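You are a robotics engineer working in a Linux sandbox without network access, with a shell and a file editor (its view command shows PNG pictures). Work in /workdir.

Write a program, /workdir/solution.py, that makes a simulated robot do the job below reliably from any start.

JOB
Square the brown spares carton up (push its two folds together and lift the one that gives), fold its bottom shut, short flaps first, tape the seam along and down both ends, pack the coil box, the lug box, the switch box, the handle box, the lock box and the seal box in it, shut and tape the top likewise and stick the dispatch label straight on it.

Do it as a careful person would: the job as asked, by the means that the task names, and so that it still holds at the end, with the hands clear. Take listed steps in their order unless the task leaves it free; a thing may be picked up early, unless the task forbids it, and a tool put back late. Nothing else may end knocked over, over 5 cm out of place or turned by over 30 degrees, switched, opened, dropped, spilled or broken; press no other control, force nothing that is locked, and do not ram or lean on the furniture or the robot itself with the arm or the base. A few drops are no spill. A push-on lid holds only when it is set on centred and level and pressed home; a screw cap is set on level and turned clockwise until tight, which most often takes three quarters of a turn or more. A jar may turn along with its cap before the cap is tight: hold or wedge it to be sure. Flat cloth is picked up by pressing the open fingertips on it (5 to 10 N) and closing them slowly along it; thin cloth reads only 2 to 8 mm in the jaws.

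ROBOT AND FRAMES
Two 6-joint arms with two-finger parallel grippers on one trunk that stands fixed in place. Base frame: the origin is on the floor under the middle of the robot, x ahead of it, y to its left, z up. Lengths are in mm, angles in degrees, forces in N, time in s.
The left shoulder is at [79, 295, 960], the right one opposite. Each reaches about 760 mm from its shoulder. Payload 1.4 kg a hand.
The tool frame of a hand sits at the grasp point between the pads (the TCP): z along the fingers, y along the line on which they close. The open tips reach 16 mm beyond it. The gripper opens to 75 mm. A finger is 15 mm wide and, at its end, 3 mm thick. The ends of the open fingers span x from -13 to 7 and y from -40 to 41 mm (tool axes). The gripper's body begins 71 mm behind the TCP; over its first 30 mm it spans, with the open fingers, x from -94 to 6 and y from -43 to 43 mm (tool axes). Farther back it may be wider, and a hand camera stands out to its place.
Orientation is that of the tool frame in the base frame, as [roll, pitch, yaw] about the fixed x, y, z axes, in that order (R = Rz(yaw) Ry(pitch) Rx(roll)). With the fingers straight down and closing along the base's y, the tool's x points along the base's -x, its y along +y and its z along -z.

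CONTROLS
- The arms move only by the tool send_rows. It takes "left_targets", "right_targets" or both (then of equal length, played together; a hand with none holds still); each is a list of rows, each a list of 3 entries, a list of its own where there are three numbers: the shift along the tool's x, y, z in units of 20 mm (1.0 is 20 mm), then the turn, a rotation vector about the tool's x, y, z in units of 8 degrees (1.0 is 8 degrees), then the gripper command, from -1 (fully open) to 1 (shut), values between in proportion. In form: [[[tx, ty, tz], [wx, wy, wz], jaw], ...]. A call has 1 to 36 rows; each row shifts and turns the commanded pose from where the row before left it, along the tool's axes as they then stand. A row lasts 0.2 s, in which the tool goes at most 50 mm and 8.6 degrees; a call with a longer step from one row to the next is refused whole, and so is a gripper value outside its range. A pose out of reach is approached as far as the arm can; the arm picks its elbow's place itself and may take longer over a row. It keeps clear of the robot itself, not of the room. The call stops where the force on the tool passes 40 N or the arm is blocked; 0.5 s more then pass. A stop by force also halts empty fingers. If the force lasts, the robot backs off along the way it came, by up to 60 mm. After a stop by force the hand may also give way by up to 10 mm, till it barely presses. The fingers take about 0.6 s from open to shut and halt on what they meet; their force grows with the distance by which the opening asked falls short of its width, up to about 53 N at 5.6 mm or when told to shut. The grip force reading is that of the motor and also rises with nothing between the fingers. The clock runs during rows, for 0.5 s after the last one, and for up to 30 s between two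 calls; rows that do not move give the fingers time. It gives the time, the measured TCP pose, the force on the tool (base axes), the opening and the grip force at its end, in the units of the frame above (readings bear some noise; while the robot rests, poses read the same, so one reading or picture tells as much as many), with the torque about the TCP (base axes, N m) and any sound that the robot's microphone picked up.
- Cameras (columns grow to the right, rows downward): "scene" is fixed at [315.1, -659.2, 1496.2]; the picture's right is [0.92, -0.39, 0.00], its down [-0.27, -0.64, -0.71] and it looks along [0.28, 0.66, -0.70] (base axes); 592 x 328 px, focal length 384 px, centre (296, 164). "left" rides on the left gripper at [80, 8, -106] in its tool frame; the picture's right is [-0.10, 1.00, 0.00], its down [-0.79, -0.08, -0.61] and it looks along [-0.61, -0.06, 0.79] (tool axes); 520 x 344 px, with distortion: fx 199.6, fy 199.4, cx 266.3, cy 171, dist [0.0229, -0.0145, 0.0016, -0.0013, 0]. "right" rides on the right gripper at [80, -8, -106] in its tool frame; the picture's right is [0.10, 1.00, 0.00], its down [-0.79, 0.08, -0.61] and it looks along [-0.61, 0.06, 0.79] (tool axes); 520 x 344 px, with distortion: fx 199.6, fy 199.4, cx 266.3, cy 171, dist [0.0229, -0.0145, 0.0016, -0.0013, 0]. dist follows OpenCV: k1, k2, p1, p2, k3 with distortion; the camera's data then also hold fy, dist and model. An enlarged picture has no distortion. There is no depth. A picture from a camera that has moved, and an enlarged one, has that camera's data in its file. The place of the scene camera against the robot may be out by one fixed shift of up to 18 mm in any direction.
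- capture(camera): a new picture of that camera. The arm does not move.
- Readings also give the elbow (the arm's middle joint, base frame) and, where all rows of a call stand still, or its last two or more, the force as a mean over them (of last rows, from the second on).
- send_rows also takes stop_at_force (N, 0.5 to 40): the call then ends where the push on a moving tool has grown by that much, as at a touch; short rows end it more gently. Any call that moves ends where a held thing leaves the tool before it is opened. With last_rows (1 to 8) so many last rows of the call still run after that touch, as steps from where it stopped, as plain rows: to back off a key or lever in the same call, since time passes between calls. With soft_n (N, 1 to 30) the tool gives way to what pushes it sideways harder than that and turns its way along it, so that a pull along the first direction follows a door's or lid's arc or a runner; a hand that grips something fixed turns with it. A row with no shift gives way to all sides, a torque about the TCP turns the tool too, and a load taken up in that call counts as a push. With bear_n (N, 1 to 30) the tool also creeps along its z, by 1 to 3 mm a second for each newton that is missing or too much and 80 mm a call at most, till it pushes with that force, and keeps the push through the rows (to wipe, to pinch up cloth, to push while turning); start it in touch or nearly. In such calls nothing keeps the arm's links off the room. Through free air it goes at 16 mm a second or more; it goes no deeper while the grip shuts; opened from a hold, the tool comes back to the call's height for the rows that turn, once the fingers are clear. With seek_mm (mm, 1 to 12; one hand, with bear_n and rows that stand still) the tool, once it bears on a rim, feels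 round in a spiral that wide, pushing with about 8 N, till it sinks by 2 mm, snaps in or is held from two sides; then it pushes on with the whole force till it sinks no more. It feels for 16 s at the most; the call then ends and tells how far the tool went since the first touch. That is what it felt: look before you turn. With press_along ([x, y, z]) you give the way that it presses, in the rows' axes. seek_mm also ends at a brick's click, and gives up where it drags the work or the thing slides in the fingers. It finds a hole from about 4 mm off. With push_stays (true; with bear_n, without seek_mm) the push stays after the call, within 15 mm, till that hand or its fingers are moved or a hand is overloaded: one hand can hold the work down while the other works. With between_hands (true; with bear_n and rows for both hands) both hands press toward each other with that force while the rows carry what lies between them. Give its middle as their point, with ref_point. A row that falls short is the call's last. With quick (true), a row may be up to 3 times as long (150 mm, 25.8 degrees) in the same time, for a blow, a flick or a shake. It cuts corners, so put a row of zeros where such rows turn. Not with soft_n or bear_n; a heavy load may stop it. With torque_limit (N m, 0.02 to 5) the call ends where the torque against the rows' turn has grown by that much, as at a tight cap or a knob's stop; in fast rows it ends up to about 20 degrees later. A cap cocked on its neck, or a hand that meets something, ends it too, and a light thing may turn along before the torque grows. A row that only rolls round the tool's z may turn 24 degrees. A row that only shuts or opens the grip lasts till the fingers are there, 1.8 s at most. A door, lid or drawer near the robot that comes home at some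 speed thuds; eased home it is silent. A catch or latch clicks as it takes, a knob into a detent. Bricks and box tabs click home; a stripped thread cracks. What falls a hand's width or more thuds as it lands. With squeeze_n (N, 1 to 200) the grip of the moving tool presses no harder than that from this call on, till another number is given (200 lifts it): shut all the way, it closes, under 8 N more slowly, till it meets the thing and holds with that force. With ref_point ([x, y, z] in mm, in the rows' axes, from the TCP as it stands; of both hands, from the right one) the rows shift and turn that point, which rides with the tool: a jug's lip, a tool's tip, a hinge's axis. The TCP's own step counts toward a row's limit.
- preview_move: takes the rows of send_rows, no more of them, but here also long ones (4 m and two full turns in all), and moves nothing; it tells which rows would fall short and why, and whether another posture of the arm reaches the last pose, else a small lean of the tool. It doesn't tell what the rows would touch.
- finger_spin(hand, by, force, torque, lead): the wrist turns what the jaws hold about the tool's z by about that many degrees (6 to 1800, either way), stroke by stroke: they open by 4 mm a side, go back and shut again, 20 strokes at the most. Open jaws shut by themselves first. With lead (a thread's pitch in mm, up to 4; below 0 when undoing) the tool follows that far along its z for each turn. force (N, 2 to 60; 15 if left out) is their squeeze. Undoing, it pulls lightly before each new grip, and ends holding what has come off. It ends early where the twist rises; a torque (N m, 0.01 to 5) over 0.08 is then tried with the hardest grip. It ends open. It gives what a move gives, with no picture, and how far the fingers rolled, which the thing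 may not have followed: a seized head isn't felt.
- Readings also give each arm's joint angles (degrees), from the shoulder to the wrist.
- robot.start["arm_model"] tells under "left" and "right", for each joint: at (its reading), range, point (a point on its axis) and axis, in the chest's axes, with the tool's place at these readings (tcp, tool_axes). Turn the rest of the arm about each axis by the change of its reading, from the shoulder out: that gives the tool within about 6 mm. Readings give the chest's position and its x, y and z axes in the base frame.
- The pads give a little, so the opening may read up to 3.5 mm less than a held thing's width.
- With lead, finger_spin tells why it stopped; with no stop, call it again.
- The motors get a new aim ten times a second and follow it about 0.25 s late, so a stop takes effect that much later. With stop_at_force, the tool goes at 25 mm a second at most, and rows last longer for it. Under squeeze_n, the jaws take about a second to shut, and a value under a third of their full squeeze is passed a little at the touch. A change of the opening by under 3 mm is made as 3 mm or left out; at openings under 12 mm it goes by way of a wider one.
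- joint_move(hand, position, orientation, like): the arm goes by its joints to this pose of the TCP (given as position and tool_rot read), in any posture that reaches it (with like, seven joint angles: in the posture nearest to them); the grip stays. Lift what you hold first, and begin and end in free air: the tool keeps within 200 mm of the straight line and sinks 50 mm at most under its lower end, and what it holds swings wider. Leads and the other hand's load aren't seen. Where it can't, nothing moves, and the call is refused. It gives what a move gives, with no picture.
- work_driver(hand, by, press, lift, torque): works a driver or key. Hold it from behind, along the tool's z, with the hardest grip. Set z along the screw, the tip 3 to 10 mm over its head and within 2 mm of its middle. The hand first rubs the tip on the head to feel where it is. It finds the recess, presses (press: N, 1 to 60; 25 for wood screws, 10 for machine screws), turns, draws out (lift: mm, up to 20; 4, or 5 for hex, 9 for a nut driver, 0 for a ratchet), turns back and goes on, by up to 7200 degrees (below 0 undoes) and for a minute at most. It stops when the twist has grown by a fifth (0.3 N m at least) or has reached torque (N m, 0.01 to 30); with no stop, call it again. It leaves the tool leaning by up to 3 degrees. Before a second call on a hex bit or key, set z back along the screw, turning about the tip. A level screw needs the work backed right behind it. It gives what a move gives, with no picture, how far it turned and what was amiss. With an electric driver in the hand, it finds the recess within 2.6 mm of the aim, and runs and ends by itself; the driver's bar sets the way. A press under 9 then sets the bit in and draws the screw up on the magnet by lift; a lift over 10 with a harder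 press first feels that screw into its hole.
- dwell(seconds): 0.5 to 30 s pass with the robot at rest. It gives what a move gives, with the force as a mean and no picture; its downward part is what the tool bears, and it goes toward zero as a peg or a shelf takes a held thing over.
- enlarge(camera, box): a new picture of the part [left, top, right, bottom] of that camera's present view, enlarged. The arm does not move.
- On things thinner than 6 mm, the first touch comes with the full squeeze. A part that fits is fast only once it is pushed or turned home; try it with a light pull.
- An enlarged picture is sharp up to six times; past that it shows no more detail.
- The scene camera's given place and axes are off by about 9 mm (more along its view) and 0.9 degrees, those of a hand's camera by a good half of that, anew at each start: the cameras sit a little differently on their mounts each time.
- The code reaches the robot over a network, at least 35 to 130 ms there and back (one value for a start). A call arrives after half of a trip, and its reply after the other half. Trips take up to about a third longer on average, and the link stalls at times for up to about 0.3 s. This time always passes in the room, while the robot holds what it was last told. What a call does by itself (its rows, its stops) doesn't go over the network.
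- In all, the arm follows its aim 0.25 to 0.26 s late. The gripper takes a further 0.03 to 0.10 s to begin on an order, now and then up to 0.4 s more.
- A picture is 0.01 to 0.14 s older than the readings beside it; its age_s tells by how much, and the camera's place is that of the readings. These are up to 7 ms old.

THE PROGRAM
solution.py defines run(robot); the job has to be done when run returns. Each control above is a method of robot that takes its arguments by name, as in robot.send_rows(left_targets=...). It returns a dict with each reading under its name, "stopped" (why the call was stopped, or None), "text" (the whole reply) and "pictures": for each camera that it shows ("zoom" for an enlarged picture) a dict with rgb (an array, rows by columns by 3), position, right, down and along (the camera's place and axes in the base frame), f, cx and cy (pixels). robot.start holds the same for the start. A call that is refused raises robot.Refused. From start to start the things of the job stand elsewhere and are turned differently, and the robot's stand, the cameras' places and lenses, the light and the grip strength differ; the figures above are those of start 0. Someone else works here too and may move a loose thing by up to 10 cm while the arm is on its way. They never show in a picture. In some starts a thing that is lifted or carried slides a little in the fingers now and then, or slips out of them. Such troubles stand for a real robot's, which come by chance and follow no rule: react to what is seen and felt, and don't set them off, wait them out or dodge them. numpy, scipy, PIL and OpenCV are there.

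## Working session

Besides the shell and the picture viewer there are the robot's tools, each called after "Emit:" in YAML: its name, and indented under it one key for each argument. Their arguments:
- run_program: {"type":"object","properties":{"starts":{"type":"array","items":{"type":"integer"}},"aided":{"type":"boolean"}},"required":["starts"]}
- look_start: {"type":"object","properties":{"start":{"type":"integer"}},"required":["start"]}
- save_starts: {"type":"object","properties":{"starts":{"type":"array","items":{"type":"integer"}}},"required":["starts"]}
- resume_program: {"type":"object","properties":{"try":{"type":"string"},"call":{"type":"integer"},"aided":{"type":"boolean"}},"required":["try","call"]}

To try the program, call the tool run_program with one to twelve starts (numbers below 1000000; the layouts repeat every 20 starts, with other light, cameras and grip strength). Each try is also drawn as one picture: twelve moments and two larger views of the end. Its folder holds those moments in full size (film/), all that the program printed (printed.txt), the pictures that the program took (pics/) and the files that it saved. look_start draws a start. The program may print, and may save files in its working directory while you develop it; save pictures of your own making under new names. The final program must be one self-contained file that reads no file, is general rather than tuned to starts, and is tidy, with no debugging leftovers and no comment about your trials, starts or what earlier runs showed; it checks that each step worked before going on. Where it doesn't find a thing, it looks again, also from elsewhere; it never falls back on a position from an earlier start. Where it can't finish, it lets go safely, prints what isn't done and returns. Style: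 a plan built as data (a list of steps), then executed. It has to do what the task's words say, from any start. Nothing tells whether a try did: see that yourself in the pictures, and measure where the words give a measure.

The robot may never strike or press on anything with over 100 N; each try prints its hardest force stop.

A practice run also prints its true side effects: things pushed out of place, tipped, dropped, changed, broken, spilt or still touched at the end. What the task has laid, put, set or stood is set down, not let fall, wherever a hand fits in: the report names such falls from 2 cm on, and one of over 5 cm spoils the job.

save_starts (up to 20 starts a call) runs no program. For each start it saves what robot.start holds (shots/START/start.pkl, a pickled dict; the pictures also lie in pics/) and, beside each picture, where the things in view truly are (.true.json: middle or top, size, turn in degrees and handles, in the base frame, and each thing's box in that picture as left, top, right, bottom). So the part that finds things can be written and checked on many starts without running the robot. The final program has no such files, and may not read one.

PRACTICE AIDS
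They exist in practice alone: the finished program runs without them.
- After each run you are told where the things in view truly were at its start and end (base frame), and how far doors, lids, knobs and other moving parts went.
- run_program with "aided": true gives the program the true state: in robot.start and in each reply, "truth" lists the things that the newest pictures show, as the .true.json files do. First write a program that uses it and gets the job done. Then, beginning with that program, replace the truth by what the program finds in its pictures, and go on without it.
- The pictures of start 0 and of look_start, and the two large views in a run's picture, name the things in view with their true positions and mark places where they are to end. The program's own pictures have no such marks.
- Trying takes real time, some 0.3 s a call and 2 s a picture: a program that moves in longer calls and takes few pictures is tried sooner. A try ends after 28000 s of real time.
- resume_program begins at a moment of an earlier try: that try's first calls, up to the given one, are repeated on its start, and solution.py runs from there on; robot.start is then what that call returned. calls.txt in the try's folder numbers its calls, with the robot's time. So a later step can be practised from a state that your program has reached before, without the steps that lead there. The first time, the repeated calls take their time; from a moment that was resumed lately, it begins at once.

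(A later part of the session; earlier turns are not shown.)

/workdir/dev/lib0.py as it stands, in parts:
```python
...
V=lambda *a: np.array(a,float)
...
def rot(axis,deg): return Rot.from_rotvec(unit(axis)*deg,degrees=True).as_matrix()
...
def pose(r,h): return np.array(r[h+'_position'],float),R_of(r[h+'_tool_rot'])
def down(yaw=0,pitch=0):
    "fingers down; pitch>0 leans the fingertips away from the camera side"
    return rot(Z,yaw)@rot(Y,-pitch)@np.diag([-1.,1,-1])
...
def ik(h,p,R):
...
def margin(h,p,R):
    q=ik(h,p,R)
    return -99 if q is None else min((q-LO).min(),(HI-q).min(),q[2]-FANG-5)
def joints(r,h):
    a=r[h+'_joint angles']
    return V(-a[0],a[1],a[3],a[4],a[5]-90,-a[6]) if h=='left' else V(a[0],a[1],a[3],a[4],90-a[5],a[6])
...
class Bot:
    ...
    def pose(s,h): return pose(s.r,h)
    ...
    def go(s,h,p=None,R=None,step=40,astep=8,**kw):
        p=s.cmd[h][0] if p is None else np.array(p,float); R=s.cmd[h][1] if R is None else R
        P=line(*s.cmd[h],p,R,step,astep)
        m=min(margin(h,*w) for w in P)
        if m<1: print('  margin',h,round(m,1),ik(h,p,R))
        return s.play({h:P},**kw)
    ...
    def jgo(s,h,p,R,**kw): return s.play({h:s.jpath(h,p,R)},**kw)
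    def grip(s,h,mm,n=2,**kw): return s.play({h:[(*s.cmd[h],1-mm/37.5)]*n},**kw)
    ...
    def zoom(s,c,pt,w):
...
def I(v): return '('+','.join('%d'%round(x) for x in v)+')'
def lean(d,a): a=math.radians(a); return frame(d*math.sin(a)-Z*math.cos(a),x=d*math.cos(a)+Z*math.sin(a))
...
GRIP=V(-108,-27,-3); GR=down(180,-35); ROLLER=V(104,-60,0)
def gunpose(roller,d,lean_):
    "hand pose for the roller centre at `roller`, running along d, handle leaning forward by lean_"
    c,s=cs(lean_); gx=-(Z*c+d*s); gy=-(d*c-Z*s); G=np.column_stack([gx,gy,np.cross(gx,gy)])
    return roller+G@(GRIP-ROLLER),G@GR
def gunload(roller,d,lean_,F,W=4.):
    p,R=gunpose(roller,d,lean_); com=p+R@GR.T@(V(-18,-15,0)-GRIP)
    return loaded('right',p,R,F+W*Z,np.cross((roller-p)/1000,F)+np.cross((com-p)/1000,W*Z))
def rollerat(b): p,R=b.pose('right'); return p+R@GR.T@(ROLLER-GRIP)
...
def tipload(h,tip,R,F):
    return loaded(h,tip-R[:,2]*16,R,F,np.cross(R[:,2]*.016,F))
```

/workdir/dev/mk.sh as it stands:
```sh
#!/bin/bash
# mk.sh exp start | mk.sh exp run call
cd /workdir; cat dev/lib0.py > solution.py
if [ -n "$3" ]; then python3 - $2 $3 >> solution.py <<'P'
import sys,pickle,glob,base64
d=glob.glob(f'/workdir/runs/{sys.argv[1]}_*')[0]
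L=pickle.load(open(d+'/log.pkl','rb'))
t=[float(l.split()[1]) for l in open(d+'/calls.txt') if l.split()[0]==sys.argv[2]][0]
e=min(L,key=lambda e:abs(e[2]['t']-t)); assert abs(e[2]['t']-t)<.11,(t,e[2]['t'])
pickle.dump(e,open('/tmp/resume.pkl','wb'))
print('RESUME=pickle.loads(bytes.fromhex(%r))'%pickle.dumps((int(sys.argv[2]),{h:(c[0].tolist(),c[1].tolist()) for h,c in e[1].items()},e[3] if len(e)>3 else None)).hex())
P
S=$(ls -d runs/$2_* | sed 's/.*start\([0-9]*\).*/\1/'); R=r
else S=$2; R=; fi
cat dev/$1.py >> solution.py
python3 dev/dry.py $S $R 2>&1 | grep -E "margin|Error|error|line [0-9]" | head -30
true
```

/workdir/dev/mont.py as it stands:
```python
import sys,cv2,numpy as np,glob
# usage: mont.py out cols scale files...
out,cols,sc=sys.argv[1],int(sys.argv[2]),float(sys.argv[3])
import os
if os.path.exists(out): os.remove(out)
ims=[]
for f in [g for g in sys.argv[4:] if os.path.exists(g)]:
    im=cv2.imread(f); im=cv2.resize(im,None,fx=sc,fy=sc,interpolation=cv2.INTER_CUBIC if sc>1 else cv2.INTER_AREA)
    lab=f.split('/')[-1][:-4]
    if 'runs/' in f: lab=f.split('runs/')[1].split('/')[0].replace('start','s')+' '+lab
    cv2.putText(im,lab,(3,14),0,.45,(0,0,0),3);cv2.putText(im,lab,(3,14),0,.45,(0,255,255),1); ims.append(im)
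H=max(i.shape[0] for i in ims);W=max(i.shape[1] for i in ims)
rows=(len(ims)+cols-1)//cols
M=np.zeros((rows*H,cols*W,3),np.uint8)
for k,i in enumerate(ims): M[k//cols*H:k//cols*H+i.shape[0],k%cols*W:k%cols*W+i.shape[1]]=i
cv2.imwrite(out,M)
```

Emit:
resume_program:
  try: "024_start7"
  call: 252
  aided: true

```text
start 7: the program ran to its end; ended at 580 s after 46 calls; force stops 0; side effects: spares switch box broken; spares gun is still touched; picture: runs/025_start7/film.png
truly, at the start (base frame, mm): brown spares carton middle [430.0, -90.0, 742.0], turned -90.0 degrees; coil box middle [488.0, 293.0, 759.0], turned -1.0 degrees; brown spares carton inside top [385.0, -90.0, 818.0], turned -90.0 degrees; lug box middle [342.0, 326.0, 757.0], turned 164.0 degrees; switch box middle [434.0, 60.0, 755.0], turned 12.0 degrees; handle box middle [275.0, 266.0, 754.0], turned -1.0 degrees; lock box middle [288.0, 160.0, 753.0], turned 34.0 degrees; seal box middle [414.0, 139.0, 752.0], turned 17.0 degrees; dispatch label middle [590.0, 130.0, 815.0], turned -90.0 degrees; brown spares carton front bottom flap middle [341.0, -90.0, 742.0], turned to 0.0 degrees (shut 90.0, open 0.0); brown spares carton left bottom flap middle [345.0, -55.0, 748.0], turned to 0.0 degrees (shut 90.0, open 0.0); brown spares carton back bottom flap middle [341.0, -240.0, 751.0], turned to 0.0 degrees (shut 90.0, open 0.0); brown spares carton left wall middle [430.0, -55.0, 748.0], turned to 2.0 degrees (shut 90.0, open 0.0); brown spares carton back wall middle [430.0, -240.0, 751.0], turned to 178.0 degrees (shut 90.0, open 0.0); brown spares carton left top flap middle [515.0, -55.0, 748.0], turned to 0.0 degrees (shut 90.0, open 0.0); brown spares carton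 front top flap middle [519.0, -90.0, 742.0], turned to 0.0 degrees (shut 90.0, open 0.0)
truly, at the end (base frame, mm): brown spares carton middle [431.0, -150.0, 866.0], turned -66.0 degrees; coil box middle [488.0, 293.0, 759.0], turned -1.0 degrees; brown spares carton inside top [501.0, -118.0, 911.0], turned -66.0 degrees; lug box middle [342.0, 326.0, 757.0], turned 164.0 degrees; switch box middle [434.0, 387.0, 755.0], turned 91.0 degrees; handle box middle [275.0, 266.0, 754.0], turned -1.0 degrees; lock box middle [288.0, 160.0, 753.0], turned 34.0 degrees; seal box middle [394.0, 243.0, 752.0], turned 90.0 degrees; dispatch label middle [590.0, 130.0, 815.0], turned -90.0 degrees; blue tape gun middle [431.0, 49.0, 1010.0], turned -59.0 degrees; label feeder middle [616.0, 130.0, 777.0], turned -90.0 degrees; brown spares carton left wall middle [454.0, -14.0, 866.0], turned to 91.9 degrees (shut 90.0, open 0.0); brown spares carton left bottom flap middle [471.0, -48.0, 913.0], turned to 90.0 degrees (shut 90.0, open 0.0); brown spares carton left top flap middle [453.0, -14.0, 781.0], turned to -0.8 degrees (shut 90.0, open 0.0); brown spares carton back wall middle [569.0, -82.0, 866.0], turned to 88.1 degrees (shut 90.0, open 0.0); brown spares carton back bottom flap middle [534.0, -98.0, 916.0], turned to 90.3 degrees (shut 90.0, open 0.0)
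truly, parts that move: brown spares carton front bottom flap turns from 90 (shut) to 0 (open) degrees: 0 at the start, 0 to 90.3 on the way, 90.3 at the end; brown spares carton left bottom flap turns from 90 (shut) to 0 (open) degrees: 0 at the start, 0 to 90.2 on the way, 90 at the end; brown spares carton back bottom flap turns from 90 (shut) to 0 (open) degrees: 0 at the start, 0 to 90.3 on the way, 90.3 at the end; brown spares carton left wall turns from 90 (shut) to 0 (open) degrees: 2 at the start, 2 to 91.9 on the way, 91.9 at the end; brown spares carton back wall turns from 90 (shut) to 0 (open) degrees: 178 at the start, 88.1 to 178 on the way, 88.1 at the end; brown spares carton left top flap turns from 90 (shut) to 0 (open) degrees: 0 at the start, -0.8 to 0 on the way, -0.8 at the end; brown spares carton front top flap turns from 90 (shut) to 0 (open) degrees: 0 at the start, -0.5 to 0.6 on the way, -0.5 at the end; brown spares carton right bottom flap turns from 90 (shut) to 0 (open) degrees: 89.1 at the start, 87.7 to 90 on the way, 90 at the end
bb=88 fb=90 lb=89 lw=91 rb=89 c(432,-153,866) -66 90
 t537.9 l (468,-49,927) e (56,-52,92) (-16,-15,-1) F (0,0,16) g 60.5 bb=90 fb=90 lb=90 lw=91 rb=90 c(432,-153,866) -66 90
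bb=90 fb=90 lb=90 lw=91 rb=90 c(432,-153,866) -66 90
(137,-2,-2) (-1,0,-5) bb=90 fb=90 lb=90 lw=91 rb=90 c(432,-153,866) -66 90
(119,2,-3) (4,1,-3) bb=90 fb=90 lb=90 lw=91 rb=90 c(432,-153,866) -66 90
(119,1,48) (2,-2,-4) bb=90 fb=90 lb=90 lw=91 rb=90 c(432,-153,866) -66 90
(113,-1,63) (0,-1,-5) bb=90 fb=90 lb=90 lw=91 rb=90 c(432,-153,866) -66 90
(97,4,67) (0,2,-1) bb=90 fb=90 lb=90 lw=91 rb=90 c(432,-153,866) -66 90
(85,5,67) (1,2,0) bb=90 fb=90 lb=90 lw=91 rb=90 c(432,-153,866) -66 90
  !! 553.5 ['rip']
(85,3,65) (0,0,2) bb=90 fb=90 lb=90 lw=91 rb=90 c(432,-153,866) -66 90
  !! 555.2 ['rip']
(38,9,65) (1,0,3) bb=90 fb=90 lb=90 lw=91 rb=90 c(433,-153,866) -66 90
  !! 556.8 ['rip']
(-4,14,65) (0,-2,4) bb=90 fb=90 lb=90 lw=91 rb=90 c(434,-152,866) -66 90
(-44,21,66) (1,0,3) bb=90 fb=90 lb=90 lw=91 rb=90 c(434,-152,866) -66 90
 t562.3 l (451,-6,975) e (4,-2,-1) (0,0,0) F (0,-1,-1) g 60.5 bb=90 fb=90 lb=90 lw=91 rb=90 c(434,-152,866) -66 90
  !! 566.9 ['snap']
(-90,28,68) (2,-1,1) bb=90 lb=90 lw=91 c(434,-152,866) -66 90
(-143,28,66) (0,-2,2) bb=90 lb=90 lw=91 c(422,-128,885) -66 90
(-149,28,66) (0,0,0) bb=90 lb=90 lw=91 c(420,-124,888) -66 90
  !! 572.1 ['row 3 (row 3: the arm would meet the other arm; short by 3.0 mm and 3.0 degrees)', '']
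(-149,19,56) (2,-2,-4) bb=90 lb=90 lw=91 c(431,-150,866) -66 90
  !! 572.8 ['row 1 (row 1: the arm would meet the other arm; short by 6.0 mm and 4.0 degrees)', '']
(-149,19,56) (0,-1,-3) bb=90 lb=90 lw=91 c(431,-150,866) -66 90
  !! 573.6 ['row 1 (row 1: the arm would meet the other arm; short by 8.0 mm and 3.0 degrees)']
(-149,19,56) (0,0,-4) bb=90 lb=90 lw=91 c(431,-150,866) -66 90
  !! 574.4 ['row 1 (row 1: the arm would meet the other arm; short by 8.0 mm and 2.0 degrees)']
(-149,19,56) (-1,0,-4) bb=90 lb=90 lw=91 c(431,-150,866) -66 90
  !! 575.4 ['row 1 (row 1: the arm would meet the other arm; short by 11.0 mm and 2.0 degrees)']
(-149,19,56) (-1,-1,-4) bb=90 lb=90 lw=91 c(431,-150,866) -66 90
  !! 576.1 ['row 1 (row 1: the arm would meet the other arm; short by 9.0 mm and 1.0 degrees)']
(-149,19,56) (0,0,-3) bb=90 lb=90 lw=91 c(431,-150,866) -66 90
  !! 577.3 ['']
(-157,1,1) (-2,2,-4) bb=90 lb=90 lw=91 c(431,-150,866) -66 90
(-187,4,2) (-1,0,-4) bb=90 lb=90 lw=91 c(431,-150,866) -66 90
```

```bash
cd /workdir; python3 dev/mont.py pics/m.png 4 0.8 $(ls runs/025_start7/pics/*.png | tail -11)
```

```text
(no output)
```

View /workdir/pics/m.png

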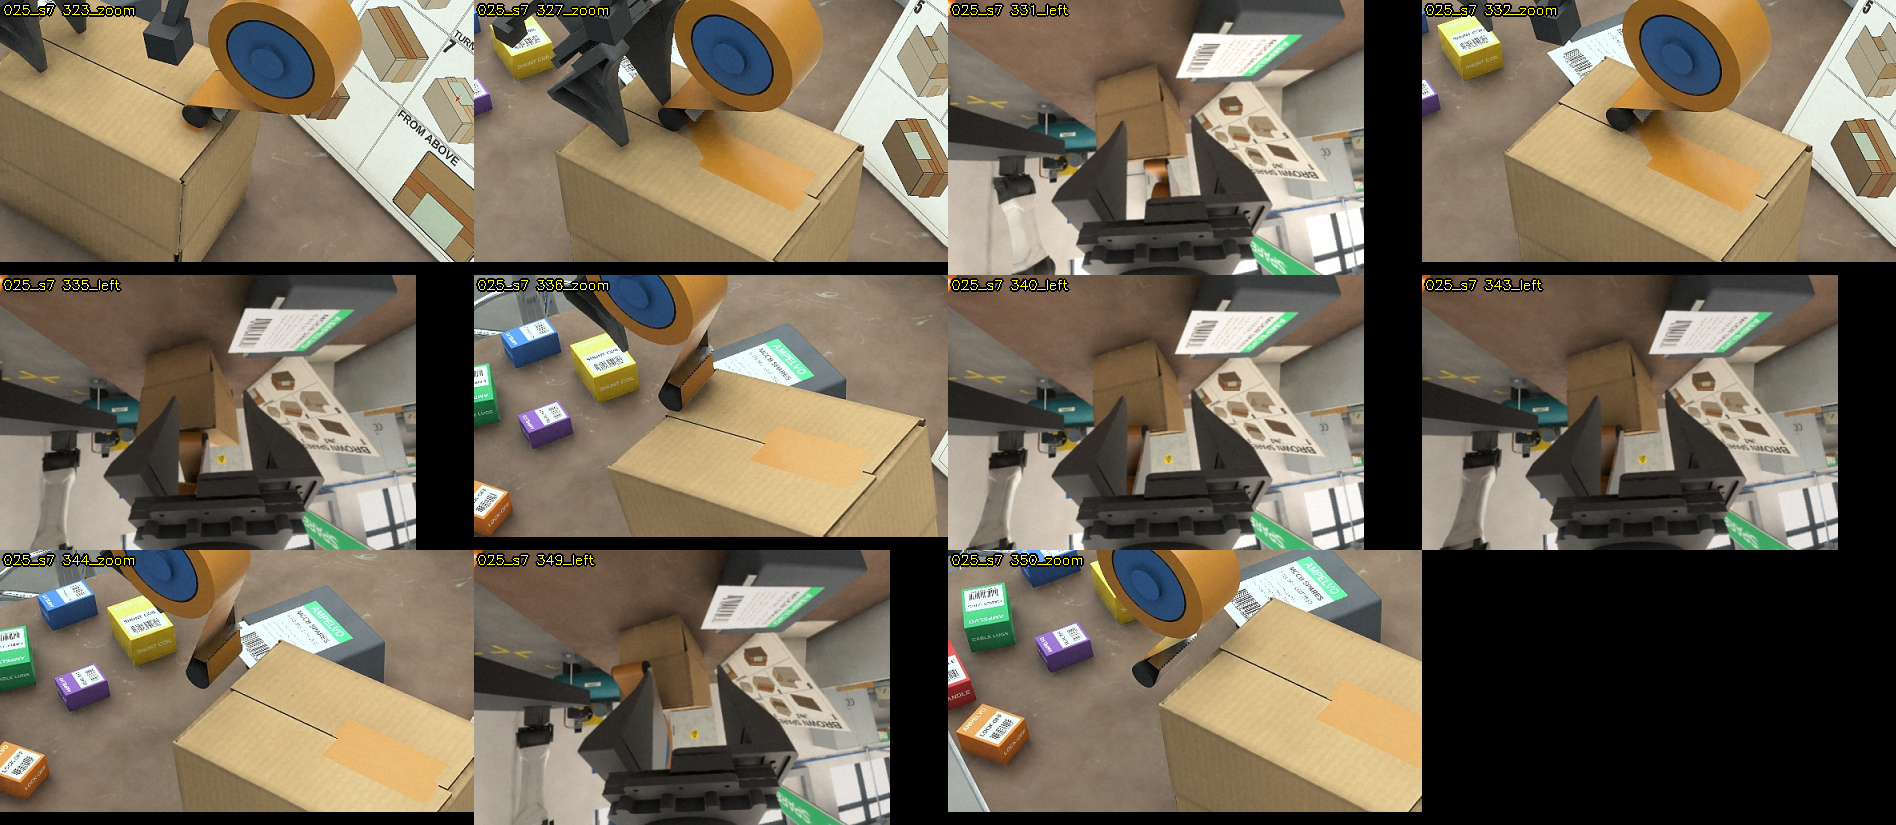

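```bash
cd /workdir; tail -1 runs/025_start7/calls.txt; python3 - <<'E'
import pickle
L=pickle.load(open('runs/025_start7/log.pkl','rb'))
for e in L:
    ex={k:v for k,v in e[2].items() if not k.startswith(('left_','right_','chest')) and k not in('truth','t') and v is not None}
    if ex and e[2]['t']>571 and e[2]['t']<573: print(ex)
print(set(t['name'] for e in L for t in e[2]['truth']))
print([t for t in L[-1][2]['truth'] if 'gun' in t['name'] or t['name']=='brown spares carton'])
E
cat > dev/e13.py <<'E'
def run(robot):
    b=Bot(robot); fake=robot.__class__.__name__=='Fake'
    c=V(500,-116,866); yaw=-66
    U=lambda: rot(Z,yaw)@X; W=lambda: rot(Z,yaw)@Y
    P=lambda a,bb,z: c+a*U()+bb*W()+z*Z
    loc=lambda p: I(rot(Z,-yaw)@(p-c))
    d=-U()
    def to(a,z,l,F,s=0,q=0):
        b.go('right',*gunload(P(a,s+1,z),d,l,F),step=10,astep=4)
        if not q: print(loc(rollerat(b)),I(rot(Z,-yaw)@b.r['right_ft_force']+4*Z))
    def snap(): b.zoom('scene',P(20,0,40),330)
    b.go('left',V(480,260,900)); to(-190,100,10,0*Z,q=1); to(-15,100,0,0*Z,q=1); to(-15,66,0,0*Z)
    for F in (2,3,4,5,6): to(-15,65,0,-F*Z)
    snap(); to(-15,65,0,-2*Z); to(-45,65,0,-2*Z); snap(); to(-45,75,0,0*Z,q=1); to(-70,75,0,0*Z,q=1); to(-70,65,0,-7*Z); snap()
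    to(-100,65,0,-7*Z); snap(); to(-50,65,0,-7*Z); to(30,65,0,-7*Z); snap(); to(80,65,0,-7*Z)
    R=lean(-U(),-45); H=lambda z,F: tipload('left',P(-68,0,52+z),R,-F*Z)
    b.jgo('left',*H(80,0)); b.go('left',*H(0,0),step=15); b.go('left',*H(0,20),step=15)
    to(103,65,-5,-6*Z); to(115,64,-5,-4*Z+1*d); to(122,55,-5,-2*Z+3*d); to(122,45,-5,6*d); to(122,20,-5,6*d); to(122,-10,-5,6*d); to(122,-30,-5,6*d); snap()
    for a in (135,150,165,180,195,210): to(a,-30,-5,0*Z)
    to(200,60,0,0*Z,-60); snap(); b.grip('right',0,1)
E
dev/mk.sh e13 025 $(tail -1 runs/025_start7/calls.txt | cut -d' ' -f1)
```

```text
298 579.7 s send_rows
{'right hand out of reach, approached as far as the arm can': 'row 3 (row 3: the arm would meet the other arm; short by 3.0 mm and 3.0 degrees)', "right joints allow a turn about the tool's z of": [120.0, 0.0], 'the right forearm leant on something, up to 5 N': ''}
{'right hand out of reach, approached as far as the arm can': 'row 1 (row 1: the arm would meet the other arm; short by 6.0 mm and 4.0 degrees)', "right joints allow a turn about the tool's z of": [120.0, 0.0], 'the right forearm leant on something, up to 4 N': ''}
{'label feeder', 'brown spares carton left bottom flap', 'switch box', 'lock box', 'brown spares carton', 'coil box', 'lug box', 'seal box', 'brown spares carton right bottom flap', 'dispatch label', 'handle box', 'brown spares carton left top flap', 'blue tape gun', 'brown spares carton back bottom flap', 'brown spares carton left wall', 'brown spares carton back wall', 'brown spares carton inside', 'brown spares carton front top flap', 'brown spares carton front bottom flap'}
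[{'name': 'brown spares carton', 'centre': [431.0, -150.0, 866.0], 'size': [220.0, 101.0, 4.0], 'yaw': -66.0, 'tilt': 90, 'foot_top_z': [816.0, 917.0]}, {'name': 'blue tape gun', 'centre': [431.0, 49.0, 1010.0], 'size': [307.0, 125.0, 58.0], 'yaw': -59.0, 'tilt': 92, 'foot_top_z': [844.0, 1175.0], 'handles': [[411.0, 87.0, 1095.0]]}]
  margin none right [ 424.6   63.1 1180.5]
  margin right -99 None
  margin right -99 [19.5 16.6 50.9 51.3  3.6 -2.8]
```

```bash
cd /workdir; sed -i 's/to(-190,100,10,0\*Z,q=1); to(-15,100,0/to(-150,80,10,0*Z,q=1); to(-15,85,0/' dev/e13.py; dev/mk.sh e13 025 298
```

```text
(no output)
```

Emit:
resume_program:
  try: "025_start7"
  call: 298
  aided: true

```text
start 7: the program ran to its end; ended at 632 s after 44 calls; force stops 0; side effects: spares switch box broken; spares back bottom is still touched; spares front bottom is still touched; spares gun is still touched; picture: runs/026_start7/film.png
truly, at the start (base frame, mm): brown spares carton middle [430.0, -90.0, 742.0], turned -90.0 degrees; coil box middle [488.0, 293.0, 759.0], turned -1.0 degrees; brown spares carton inside top [385.0, -90.0, 818.0], turned -90.0 degrees; lug box middle [342.0, 326.0, 757.0], turned 164.0 degrees; switch box middle [434.0, 60.0, 755.0], turned 12.0 degrees; handle box middle [275.0, 266.0, 754.0], turned -1.0 degrees; lock box middle [288.0, 160.0, 753.0], turned 34.0 degrees; seal box middle [414.0, 139.0, 752.0], turned 17.0 degrees; dispatch label middle [590.0, 130.0, 815.0], turned -90.0 degrees; brown spares carton front bottom flap middle [341.0, -90.0, 742.0], turned to 0.0 degrees (shut 90.0, open 0.0); brown spares carton left bottom flap middle [345.0, -55.0, 748.0], turned to 0.0 degrees (shut 90.0, open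 0.0); brown spares carton back bottom flap middle [341.0, -240.0, 751.0], turned to 0.0 degrees (shut 90.0, open 0.0); brown spares carton left wall middle [430.0, -55.0, 748.0], turned to 2.0 degrees (shut 90.0, open 0.0); brown spares carton back wall middle [430.0, -240.0, 751.0], turned to 178.0 degrees (shut 90.0, open 0.0); brown spares carton left top flap middle [515.0, -55.0, 748.0], turned to 0.0 degrees (shut 90.0, open 0.0); brown spares carton front top flap middle [519.0, -90.0, 742.0], turned to 0.0 degrees (shut 90.0, open 0.0)
truly, at the end (base frame, mm): brown spares carton middle [432.0, -150.0, 866.0], turned -66.0 degrees; brown spares carton inside top [502.0, -118.0, 911.0], turned -66.0 degrees; lock box middle [288.0, 160.0, 753.0], turned 34.0 degrees; dispatch label middle [590.0, 130.0, 815.0], turned -90.0 degrees; brown spares carton left bottom flap middle [472.0, -48.0, 913.0], turned to 90.1 degrees (shut 90.0, open 0.0); brown spares carton left wall middle [455.0, -14.0, 866.0], turned to 91.9 degrees (shut 90.0, open 0.0); brown spares carton back bottom flap middle [535.0, -97.0, 916.0], turned to 90.3 degrees (shut 90.0, open 0.0); brown spares carton front bottom flap middle [467.0, -134.0, 917.0], turned to 90.3 degrees (shut 90.0, open 0.0); blue tape gun middle [543.0, -372.0, 1093.0], turned -31.0 degrees; brown spares carton back wall middle [570.0, -81.0, 866.0], turned to 88.1 degrees (shut 90.0, open 0.0); brown spares carton right bottom flap middle [530.0, -183.0, 913.0], turned to 90.1 degrees (shut 90.0, open 0.0); brown spares carton left top flap middle [454.0, -13.0, 781.0], turned to -0.8 degrees (shut 90.0, open 0.0); brown spares carton front top flap middle [431.0, -150.0, 778.0], turned to -0.7 degrees (shut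 90.0, open 0.0); brown spares carton right wall middle [547.0, -217.0, 866.0], turned to 91.9 degrees (shut 90.0, open 0.0); brown spares carton right top flap middle [546.0, -217.0, 781.0], turned to 1.3 degrees (shut 90.0, open 0.0); label feeder middle [616.0, 130.0, 777.0], turned -90.0 degrees
truly, parts that move: brown spares carton front bottom flap turns from 90 (shut) to 0 (open) degrees: 0 at the start, 0 to 90.3 on the way, 90.3 at the end; brown spares carton left bottom flap turns from 90 (shut) to 0 (open) degrees: 0 at the start, 0 to 90.2 on the way, 90.1 at the end; brown spares carton back bottom flap turns from 90 (shut) to 0 (open) degrees: 0 at the start, 0 to 90.3 on the way, 90.3 at the end; brown spares carton left wall turns from 90 (shut) to 0 (open) degrees: 2 at the start, 2 to 91.9 on the way, 91.9 at the end; brown spares carton back wall turns from 90 (shut) to 0 (open) degrees: 178 at the start, 88.1 to 178 on the way, 88.1 at the end; brown spares carton left top flap turns from 90 (shut) to 0 (open) degrees: 0 at the start, -0.8 to 0 on the way, -0.8 at the end; brown spares carton front top flap turns from 90 (shut) to 0 (open) degrees: 0 at the start, -0.7 to 0 on the way, -0.7 at the end; brown spares carton right bottom flap turns from 90 (shut) to 0 (open) degrees: 90 at the start, 89.8 to 90.1 on the way, 90.1 at the end
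(-4,-6,75) (1,2,1)
(-3,-13,68) (1,2,3)
(-4,-15,68) (0,1,1)
(-3,-15,68) (-1,1,4)
(-2,-18,67) (0,-1,2)
  !! 592.6 ['rip']
(-4,-18,67) (0,-1,2)
(-3,-16,68) (-1,-1,-1)
(-30,-11,68) (1,0,1)
  !! 599.7 ['snap, rip']
(-53,-16,67) (0,0,8)
  !! 601.0 ['rip']
(-69,-13,67) (0,-1,7)
  !! 602.6 ['rip']
(-43,-12,67) (0,-1,5)
  !! 604.7 ['rip, rip']
(39,-21,67) (0,0,3)
(86,-25,67) (-1,-1,2)
(111,-27,67) (0,0,1)
(112,-27,68) (0,1,1)
(86,-26,68) (1,1,2)
(37,-33,71) (0,0,0)
(30,-21,67) (2,1,4)
  !! 620.1 ['rip']
(21,-2,65) (0,1,8)
(16,11,64) (1,-1,11)
  !! 623.5 ['snap']
(148,0,-4) (0,1,-2)
(165,-8,-5) (-1,-1,-1)
(180,-8,-4) (0,0,0)
(196,-8,-2) (0,1,0)
(209,-7,-2) (-2,-3,-3)
(226,-7,-1) (-1,-1,-1)
(208,-67,87) (2,2,2)
```

```bash
cd /workdir; python3 dev/mont.py pics/m.png 4 0.7 $(ls runs/026_start7/pics/*.png | tail -7)
```

```text
(no output)
```

View /workdir/pics/m.png

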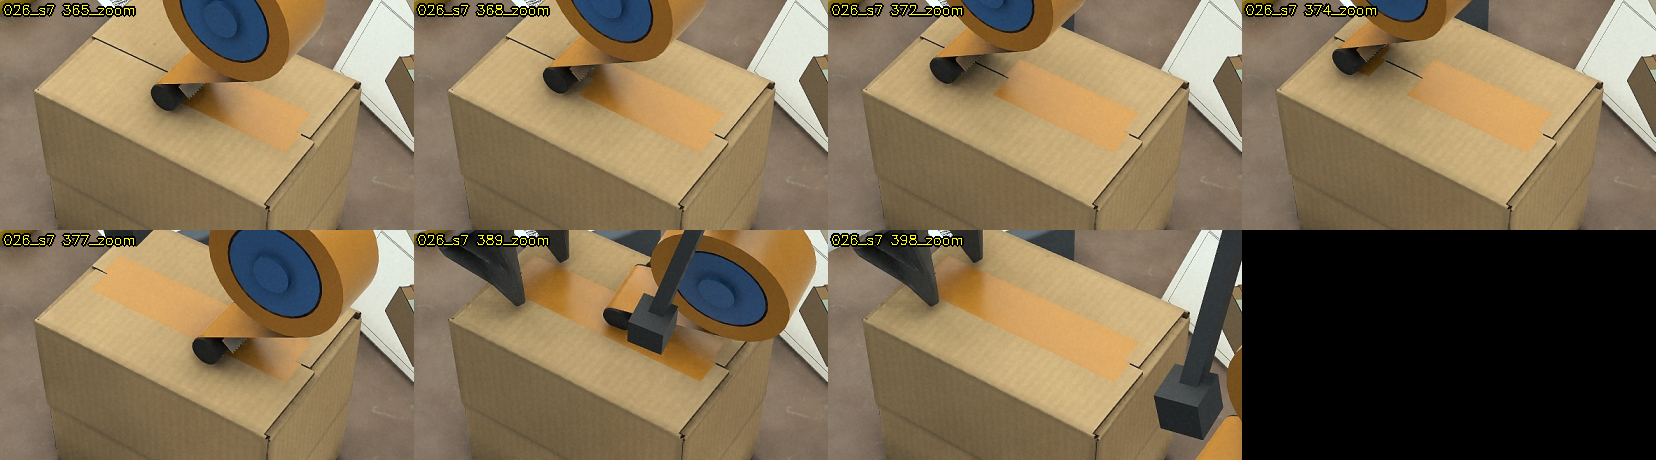

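```bash
cd /workdir; python3 - <<'E'
import pickle,sys
sys.path.insert(0,'dev')
from lib0 import *
for r in ('023','024','025','026'):
  L=pickle.load(open(f'runs/{r}_start7/log.pkl','rb'))
  for e in L[::2]:
    g=[t for t in e[2]['truth'] if 'gun' in t['name']]
    if not g or e[2]['t']<498: continue
    p,R=pose(e[2],'right'); G=R@GR.T
    c=G.T@(np.array(g[0]['centre'])-p)+GRIP; h=G.T@(np.array(g[0]['handles'][0])-p)+GRIP
    d=c-h
    print(r,e[2]['t'],I(c),I(h),'yaw %.1f pitch %.1f'%(np.degrees(np.arctan2(d[1],d[0])),np.degrees(np.arcsin(d[2]/np.linalg.norm(d)))),I(joints(e[2],'right')),e[2]['right_finger_gap'],np.round(G.T@e[2]['right_torque'],2).tolist())
E
```

```text
023 498.6 (-32,-8,-2) (-126,-26,-3) yaw 10.7 pitch 0.6 (-59,57,83,41,34,89) 21.9 [0.16, 0.02, 0.13]
023 502.0 (-34,-11,-4) (-128,-28,-4) yaw 10.6 pitch 0.1 (-59,44,74,64,31,89) 21.9 [-0.09, 0.35, -0.06]
024 504.1 (-34,-11,-4) (-128,-28,-4) yaw 10.6 pitch 0.1 (-59,44,74,64,31,89) 21.9 [-0.09, 0.38, -0.02]
024 507.2 (-34,-11,-4) (-128,-28,-4) yaw 10.6 pitch 0.1 (-59,44,74,64,31,89) 21.9 [-0.1, 0.41, 0.0]
024 510.5 (-34,-11,-4) (-128,-28,-4) yaw 10.6 pitch 0.2 (-59,44,74,64,31,89) 21.9 [-0.09, 0.39, -0.03]
024 514.2 (-34,-11,-4) (-128,-28,-4) yaw 10.6 pitch 0.2 (-59,44,74,64,31,89) 21.9 [-0.1, 0.4, -0.03]
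024 527.4 (-34,-11,-4) (-128,-28,-4) yaw 10.6 pitch 0.2 (-59,44,74,64,31,89) 21.9 [-0.07, 0.36, -0.01]
024 534.0 (-35,-8,1) (-128,-25,5) yaw 10.1 pitch -2.4 (-20,24,71,45,42,-19) 21.9 [0.04, 0.0, 0.04]
024 537.4 (-34,-12,0) (-127,-29,3) yaw 10.5 pitch -2.1 (-11,30,65,39,40,-6) 21.9 [0.01, -0.03, 0.06]
024 540.3 (-36,-6,0) (-130,-25,4) yaw 11.3 pitch -2.9 (-10,30,60,44,40,-5) 21.9 [0.03, -0.02, 0.82]
024 542.9 (-35,-6,0) (-129,-24,3) yaw 11.3 pitch -2.2 (-5,30,51,53,31,-8) 21.9 [-0.01, 0.02, 0.56]
024 547.1 (-34,-6,-1) (-126,-26,3) yaw 11.9 pitch -2.3 (20,17,68,49,-8,-14) 21.9 [-0.05, 0.17, 1.32]
024 551.2 (-35,-16,-4) (-128,-34,2) yaw 11.0 pitch -3.6 (29,20,49,56,-9,-5) 21.9 [-0.01, -0.06, -0.17]
025 530.4 (-34,-12,-4) (-128,-28,-5) yaw 10.2 pitch 0.2 (-59,44,74,64,31,89) 21.9 [-0.08, 0.41, -0.02]
025 535.1 (-34,-11,-4) (-128,-28,-5) yaw 10.6 pitch 0.2 (-59,44,74,64,31,89) 21.9 [-0.03, 0.38, -0.03]
025 543.0 (-34,-8,0) (-127,-25,4) yaw 10.4 pitch -2.4 (-19,20,73,43,36,-25) 21.9 [0.01, -0.0, -0.04]
025 547.1 (-35,-6,0) (-128,-25,4) yaw 11.2 pitch -2.1 (-5,23,70,37,27,-14) 21.9 [-0.04, -0.11, 0.58]
025 549.8 (-36,-8,0) (-129,-26,4) yaw 10.9 pitch -1.9 (-4,28,47,56,26,-13) 21.9 [-0.02, 0.01, 0.2]
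025 552.0 (-35,-9,0) (-129,-27,3) yaw 11.0 pitch -2.0 (2,21,56,50,20,-12) 21.9 [-0.01, 0.03, -0.15]
025 555.2 (-37,-11,-1) (-131,-29,3) yaw 10.7 pitch -2.5 (8,19,59,48,16,-8) 21.9 [-0.0, 0.01, -0.24]
025 558.4 (-35,-12,-1) (-130,-30,2) yaw 10.7 pitch -2.1 (20,18,62,46,6,-1) 21.9 [-0.02, -0.04, -0.2]
025 562.3 (-36,-12,-2) (-129,-30,2) yaw 10.4 pitch -2.4 (20,18,62,46,6,-1) 21.9 [0.04, -0.09, -0.21]
025 566.9 (-36,-13,-2) (-128,-31,2) yaw 11.1 pitch -2.4 (43,20,60,44,-24,-3) 21.9 [0.01, -0.03, 0.08]
025 570.9 (-36,-18,-1) (-129,-37,3) yaw 11.3 pitch -2.3 (64,41,37,52,-52,-5) 21.9 [0.03, 0.09, 0.12]
025 572.8 (-34,-17,-1) (-127,-35,2) yaw 10.8 pitch -1.8 (64,44,33,57,-52,-4) 21.9 [0.04, 0.01, -0.3]
025 574.4 (-34,-17,-1) (-127,-35,2) yaw 10.8 pitch -1.8 (64,44,33,57,-52,-4) 21.9 [0.04, 0.0, -0.34]
025 576.1 (-34,-17,-1) (-127,-35,2) yaw 10.8 pitch -1.8 (64,44,33,57,-52,-4) 21.9 [0.04, 0.02, -0.3]
025 578.9 (-32,-18,0) (-125,-36,3) yaw 10.8 pitch -2.1 (56,27,62,43,-35,8) 21.9 [-0.03, -0.01, -0.19]
026 580.9 (-32,-19,-1) (-125,-37,3) yaw 10.8 pitch -2.0 (56,27,62,43,-35,8) 21.9 [0.01, -0.01, -0.18]
026 587.6 (-34,-14,-1) (-128,-33,1) yaw 11.0 pitch -1.6 (21,17,54,55,0,-4) 21.9 [-0.01, -0.02, -0.1]
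026 589.5 (-35,-14,-2) (-128,-32,1) yaw 10.8 pitch -2.2 (21,14,63,50,0,-4) 21.9 [-0.01, -0.08, -0.14]
026 591.0 (-34,-15,-2) (-128,-32,2) yaw 10.6 pitch -2.5 (21,14,63,50,0,-4) 21.9 [-0.0, -0.12, -0.15]
026 592.6 (-35,-13,-1) (-129,-30,2) yaw 10.4 pitch -2.0 (21,15,62,51,0,-4) 21.9 [-0.03, 0.07, -0.21]
026 595.4 (-34,-13,-2) (-127,-32,2) yaw 11.2 pitch -2.3 (25,14,63,50,-3,-2) 21.9 [-0.03, 0.01, -0.11]
026 597.8 (-33,-14,-2) (-127,-31,2) yaw 10.4 pitch -2.4 (29,16,58,52,-6,1) 21.9 [-0.0, -0.05, -0.14]
026 601.0 (-35,-13,-2) (-129,-31,2) yaw 10.8 pitch -2.4 (33,15,63,50,-12,2) 21.9 [-0.01, -0.02, -0.12]
026 604.7 (-36,-14,-2) (-130,-32,2) yaw 10.8 pitch -2.4 (14,16,60,52,6,-8) 21.9 [0.02, 0.09, -0.3]
026 608.7 (-36,-13,-2) (-130,-31,2) yaw 10.4 pitch -2.7 (7,20,55,56,11,-12) 21.9 [-0.02, 0.13, -0.24]
026 613.0 (-36,-13,-2) (-130,-31,2) yaw 10.4 pitch -2.8 (7,20,55,56,11,-12) 21.9 [-0.01, 0.1, -0.24]
026 615.5 (-35,-12,-2) (-129,-28,2) yaw 10.1 pitch -2.2 (-2,29,40,64,22,-14) 21.9 [0.03, 0.02, -0.06]
026 617.6 (-35,-10,0) (-129,-27,3) yaw 10.5 pitch -2.0 (-1,26,49,61,31,-8) 21.9 [0.02, -0.01, 0.03]
026 620.1 (-36,-14,-1) (-129,-32,3) yaw 10.5 pitch -2.5 (-2,18,69,41,36,-5) 21.9 [0.03, -0.06, -0.62]
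026 623.5 (-35,-12,0) (-129,-28,3) yaw 9.7 pitch -1.9 (-6,21,73,35,25,-16) 21.9 [-0.01, 0.03, -0.14]
026 625.4 (-35,-12,0) (-129,-28,3) yaw 9.8 pitch -1.8 (-9,25,67,39,27,-19) 21.9 [-0.02, -0.0, -0.1]
026 627.3 (-35,-11,0) (-128,-27,3) yaw 9.8 pitch -1.7 (-12,30,59,43,29,-21) 21.9 [0.03, 0.02, -0.06]
026 631.4 (-35,-10,-1) (-129,-27,3) yaw 10.0 pitch -2.4 (-14,23,46,62,28,-26) 21.9 [0.02, -0.03, -0.09]
```

```bash
cd /workdir; cat > dev/s1.py <<'E'
import sys; sys.path.insert(0,'dev')
import lib0; from lib0 import *
def ev(cx,cy,yaw,pit,gx,L0=-12,L1=42,verbose=0):
    lib0.GRIP=V(gx,-27,-3); lib0.GR=down(180,pit); u=rot(Z,yaw)@X; m=[]
    for zc in (866,790):
        for a,z,L in((150,-5,L0),(123,68,L0/2),(0,68,10),(-123,68,L1*.7),(-123,-5,L1),(-170,-5,L1)):
            w=gunpose(V(cx,cy,zc+z)+a*u,-u,L); m.append(margin('right',*w))
            if verbose: print(zc,a,z,I(w[0]),ik('right',*w))
    return min(m)
if __name__=='__main__':
  for cx in (400,490):
    for yaw in (0,-15,-30,-45):
        print(cx,yaw,' | '.join('cy%d '%cy+' '.join('%3d'%max(-9,ev(cx,cy,yaw,pit,-85)) for pit in(-35,-15,0,15,35)) for cy in (100,0,-100,-200)))
E
python3 dev/s1.py; python3 - <<'E'
import json,glob
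import numpy as np
for i in range(20):
    T={}
    for c in ['scene','left','right']:
        for t in json.load(open(f'/workdir/shots/{i}/pics/000_{c}.true.json'))['things']: T[t['name']]=t
    f=lambda n: '%d,%d,%d'%(*T[n]['centre'][:2],T[n]['yaw']) if n in T else '?'
    card=[n for n in T if 'card' in n]
    print(i,'C',f('brown spares carton'),'G',f('blue tape gun'),'F',f('label feeder'),'K',f(card[0]) if card else '?','B',' '.join('%d,%d'%tuple(T[n+' box']['centre'][:2]) if n+' box' in T else '?' for n in 'coil lug switch handle lock seal'.split()))
E
```

```text
400 0 cy100  -9  -9  -9  -9  -9 | cy0  -9  -9  -7  -9  -9 | cy-100  -9  -9  -9  -9  -9 | cy-200  -9  -9  -9  -9  -9
400 -15 cy100  -9  -9  11  -9  -9 | cy0  -9  16   2  -9  -9 | cy-100  -9  -9  -9  -9  -9 | cy-200  -9  -9  -9  -9  -9
400 -30 cy100  -9  44  21  -1  -9 | cy0  -9  34   9  -9  -9 | cy-100  -9  12   0  -9  -9 | cy-200  -9  -3  -9  -9  -9
400 -45 cy100  -9  34  28   0  -9 | cy0  30  34  18  -7  -9 | cy-100  30  31   7  -9  -9 | cy-200  13  10  -1  -9  -9
490 0 cy100  -9  -9  -9  -9  -9 | cy0  -9  -9  -9  -9  -9 | cy-100  -9  -9  -9  -9  -9 | cy-200  -9  -9  -9  -9  -9
490 -15 cy100  -9  -9  -9  -9  -9 | cy0  -9  -9  -9  -9  -9 | cy-100  -9  -9  -9  -9  -9 | cy-200  -9  -9  -9  -9  -9
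490 -30 cy100  -9  -9  23   2  -9 | cy0  -9  -9  11  -9  -9 | cy-100  -9  -9   2  -9  -9 | cy-200  -9  -9  -7  -9  -9
490 -45 cy100  -9  40  35  13  -9 | cy0  -9  44  21  -1  -9 | cy-100  -9  34  10  -9  -9 | cy-200  -9  16   1  -9  -9
0 C 493,-65,-75 G ? F ? K ? B 620,199 615,103 524,132 436,208 573,320 492,302
1 C 473,-253,-69 G ? F ? K ? B 376,134 480,-70 493,8 289,201 527,136 388,-55
2 C 533,-142,-89 G ? F ? K ? B 425,47 541,16 563,116 483,281 474,166 580,278
3 C ? G ? F 670,256,-85 K ? B 543,224 555,121 622,124 501,379 386,300 449,172
4 C 432,-178,-59 G ? F ? K ? B 429,105 565,81 570,300 360,-18 365,205 337,109
5 C ? G ? F 702,17,-60 K ? B 556,253 531,6 646,160 419,165 434,65 452,-4
6 C 520,-268,-88 G ? F ? K ? B 464,77 620,-49 547,81 552,213 514,-19 407,-3
7 C 430,-90,-90 G ? F ? K ? B 488,293 342,326 434,60 275,266 288,160 414,139
8 C 444,-76,-75 G ? F ? K ? B 467,178 581,239 602,9 410,379 517,337 363,180
9 C 477,-241,-77 G ? F ? K ? B 449,150 576,98 470,-58 336,131 420,55 327,-99
10 C 419,-220,-73 G ? F ? K ? B 455,224 335,205 329,-35 565,228 326,67 410,-6
11 C ? G ? F 591,146,-77 K ? B 370,344 405,119 307,27 320,-107 565,335 527,257
12 C 490,-46,-69 G ? F ? K ? B 525,384 492,127 548,256 448,239 407,338 404,130
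13 C 369,-158,-60 G ? F ? K ? B 457,143 435,38 475,289 325,190 343,90 387,319
14 C ? G ? F ? K ? B 500,120 437,-27 543,-96 387,205 412,78 340,52
15 C 453,-165,-52 G ? F ? K ? B 468,75 542,210 376,252 361,168 692,-45 358,5
16 C 464,-155,-75 G ? F ? K ? B 353,147 633,-68 626,253 536,66 410,17 458,133
17 C 544,-173,-73 G ? F ? K ? B 439,109 462,319 587,48 381,214 396,-28 356,93
18 C 504,-191,-93 G ? F ? K ? B 515,125 670,185 425,175 622,1 422,70 525,10
19 C 412,-77,-75 G ? F ? K ? B 507,230 433,352 623,252 352,271 515,114 368,113
```

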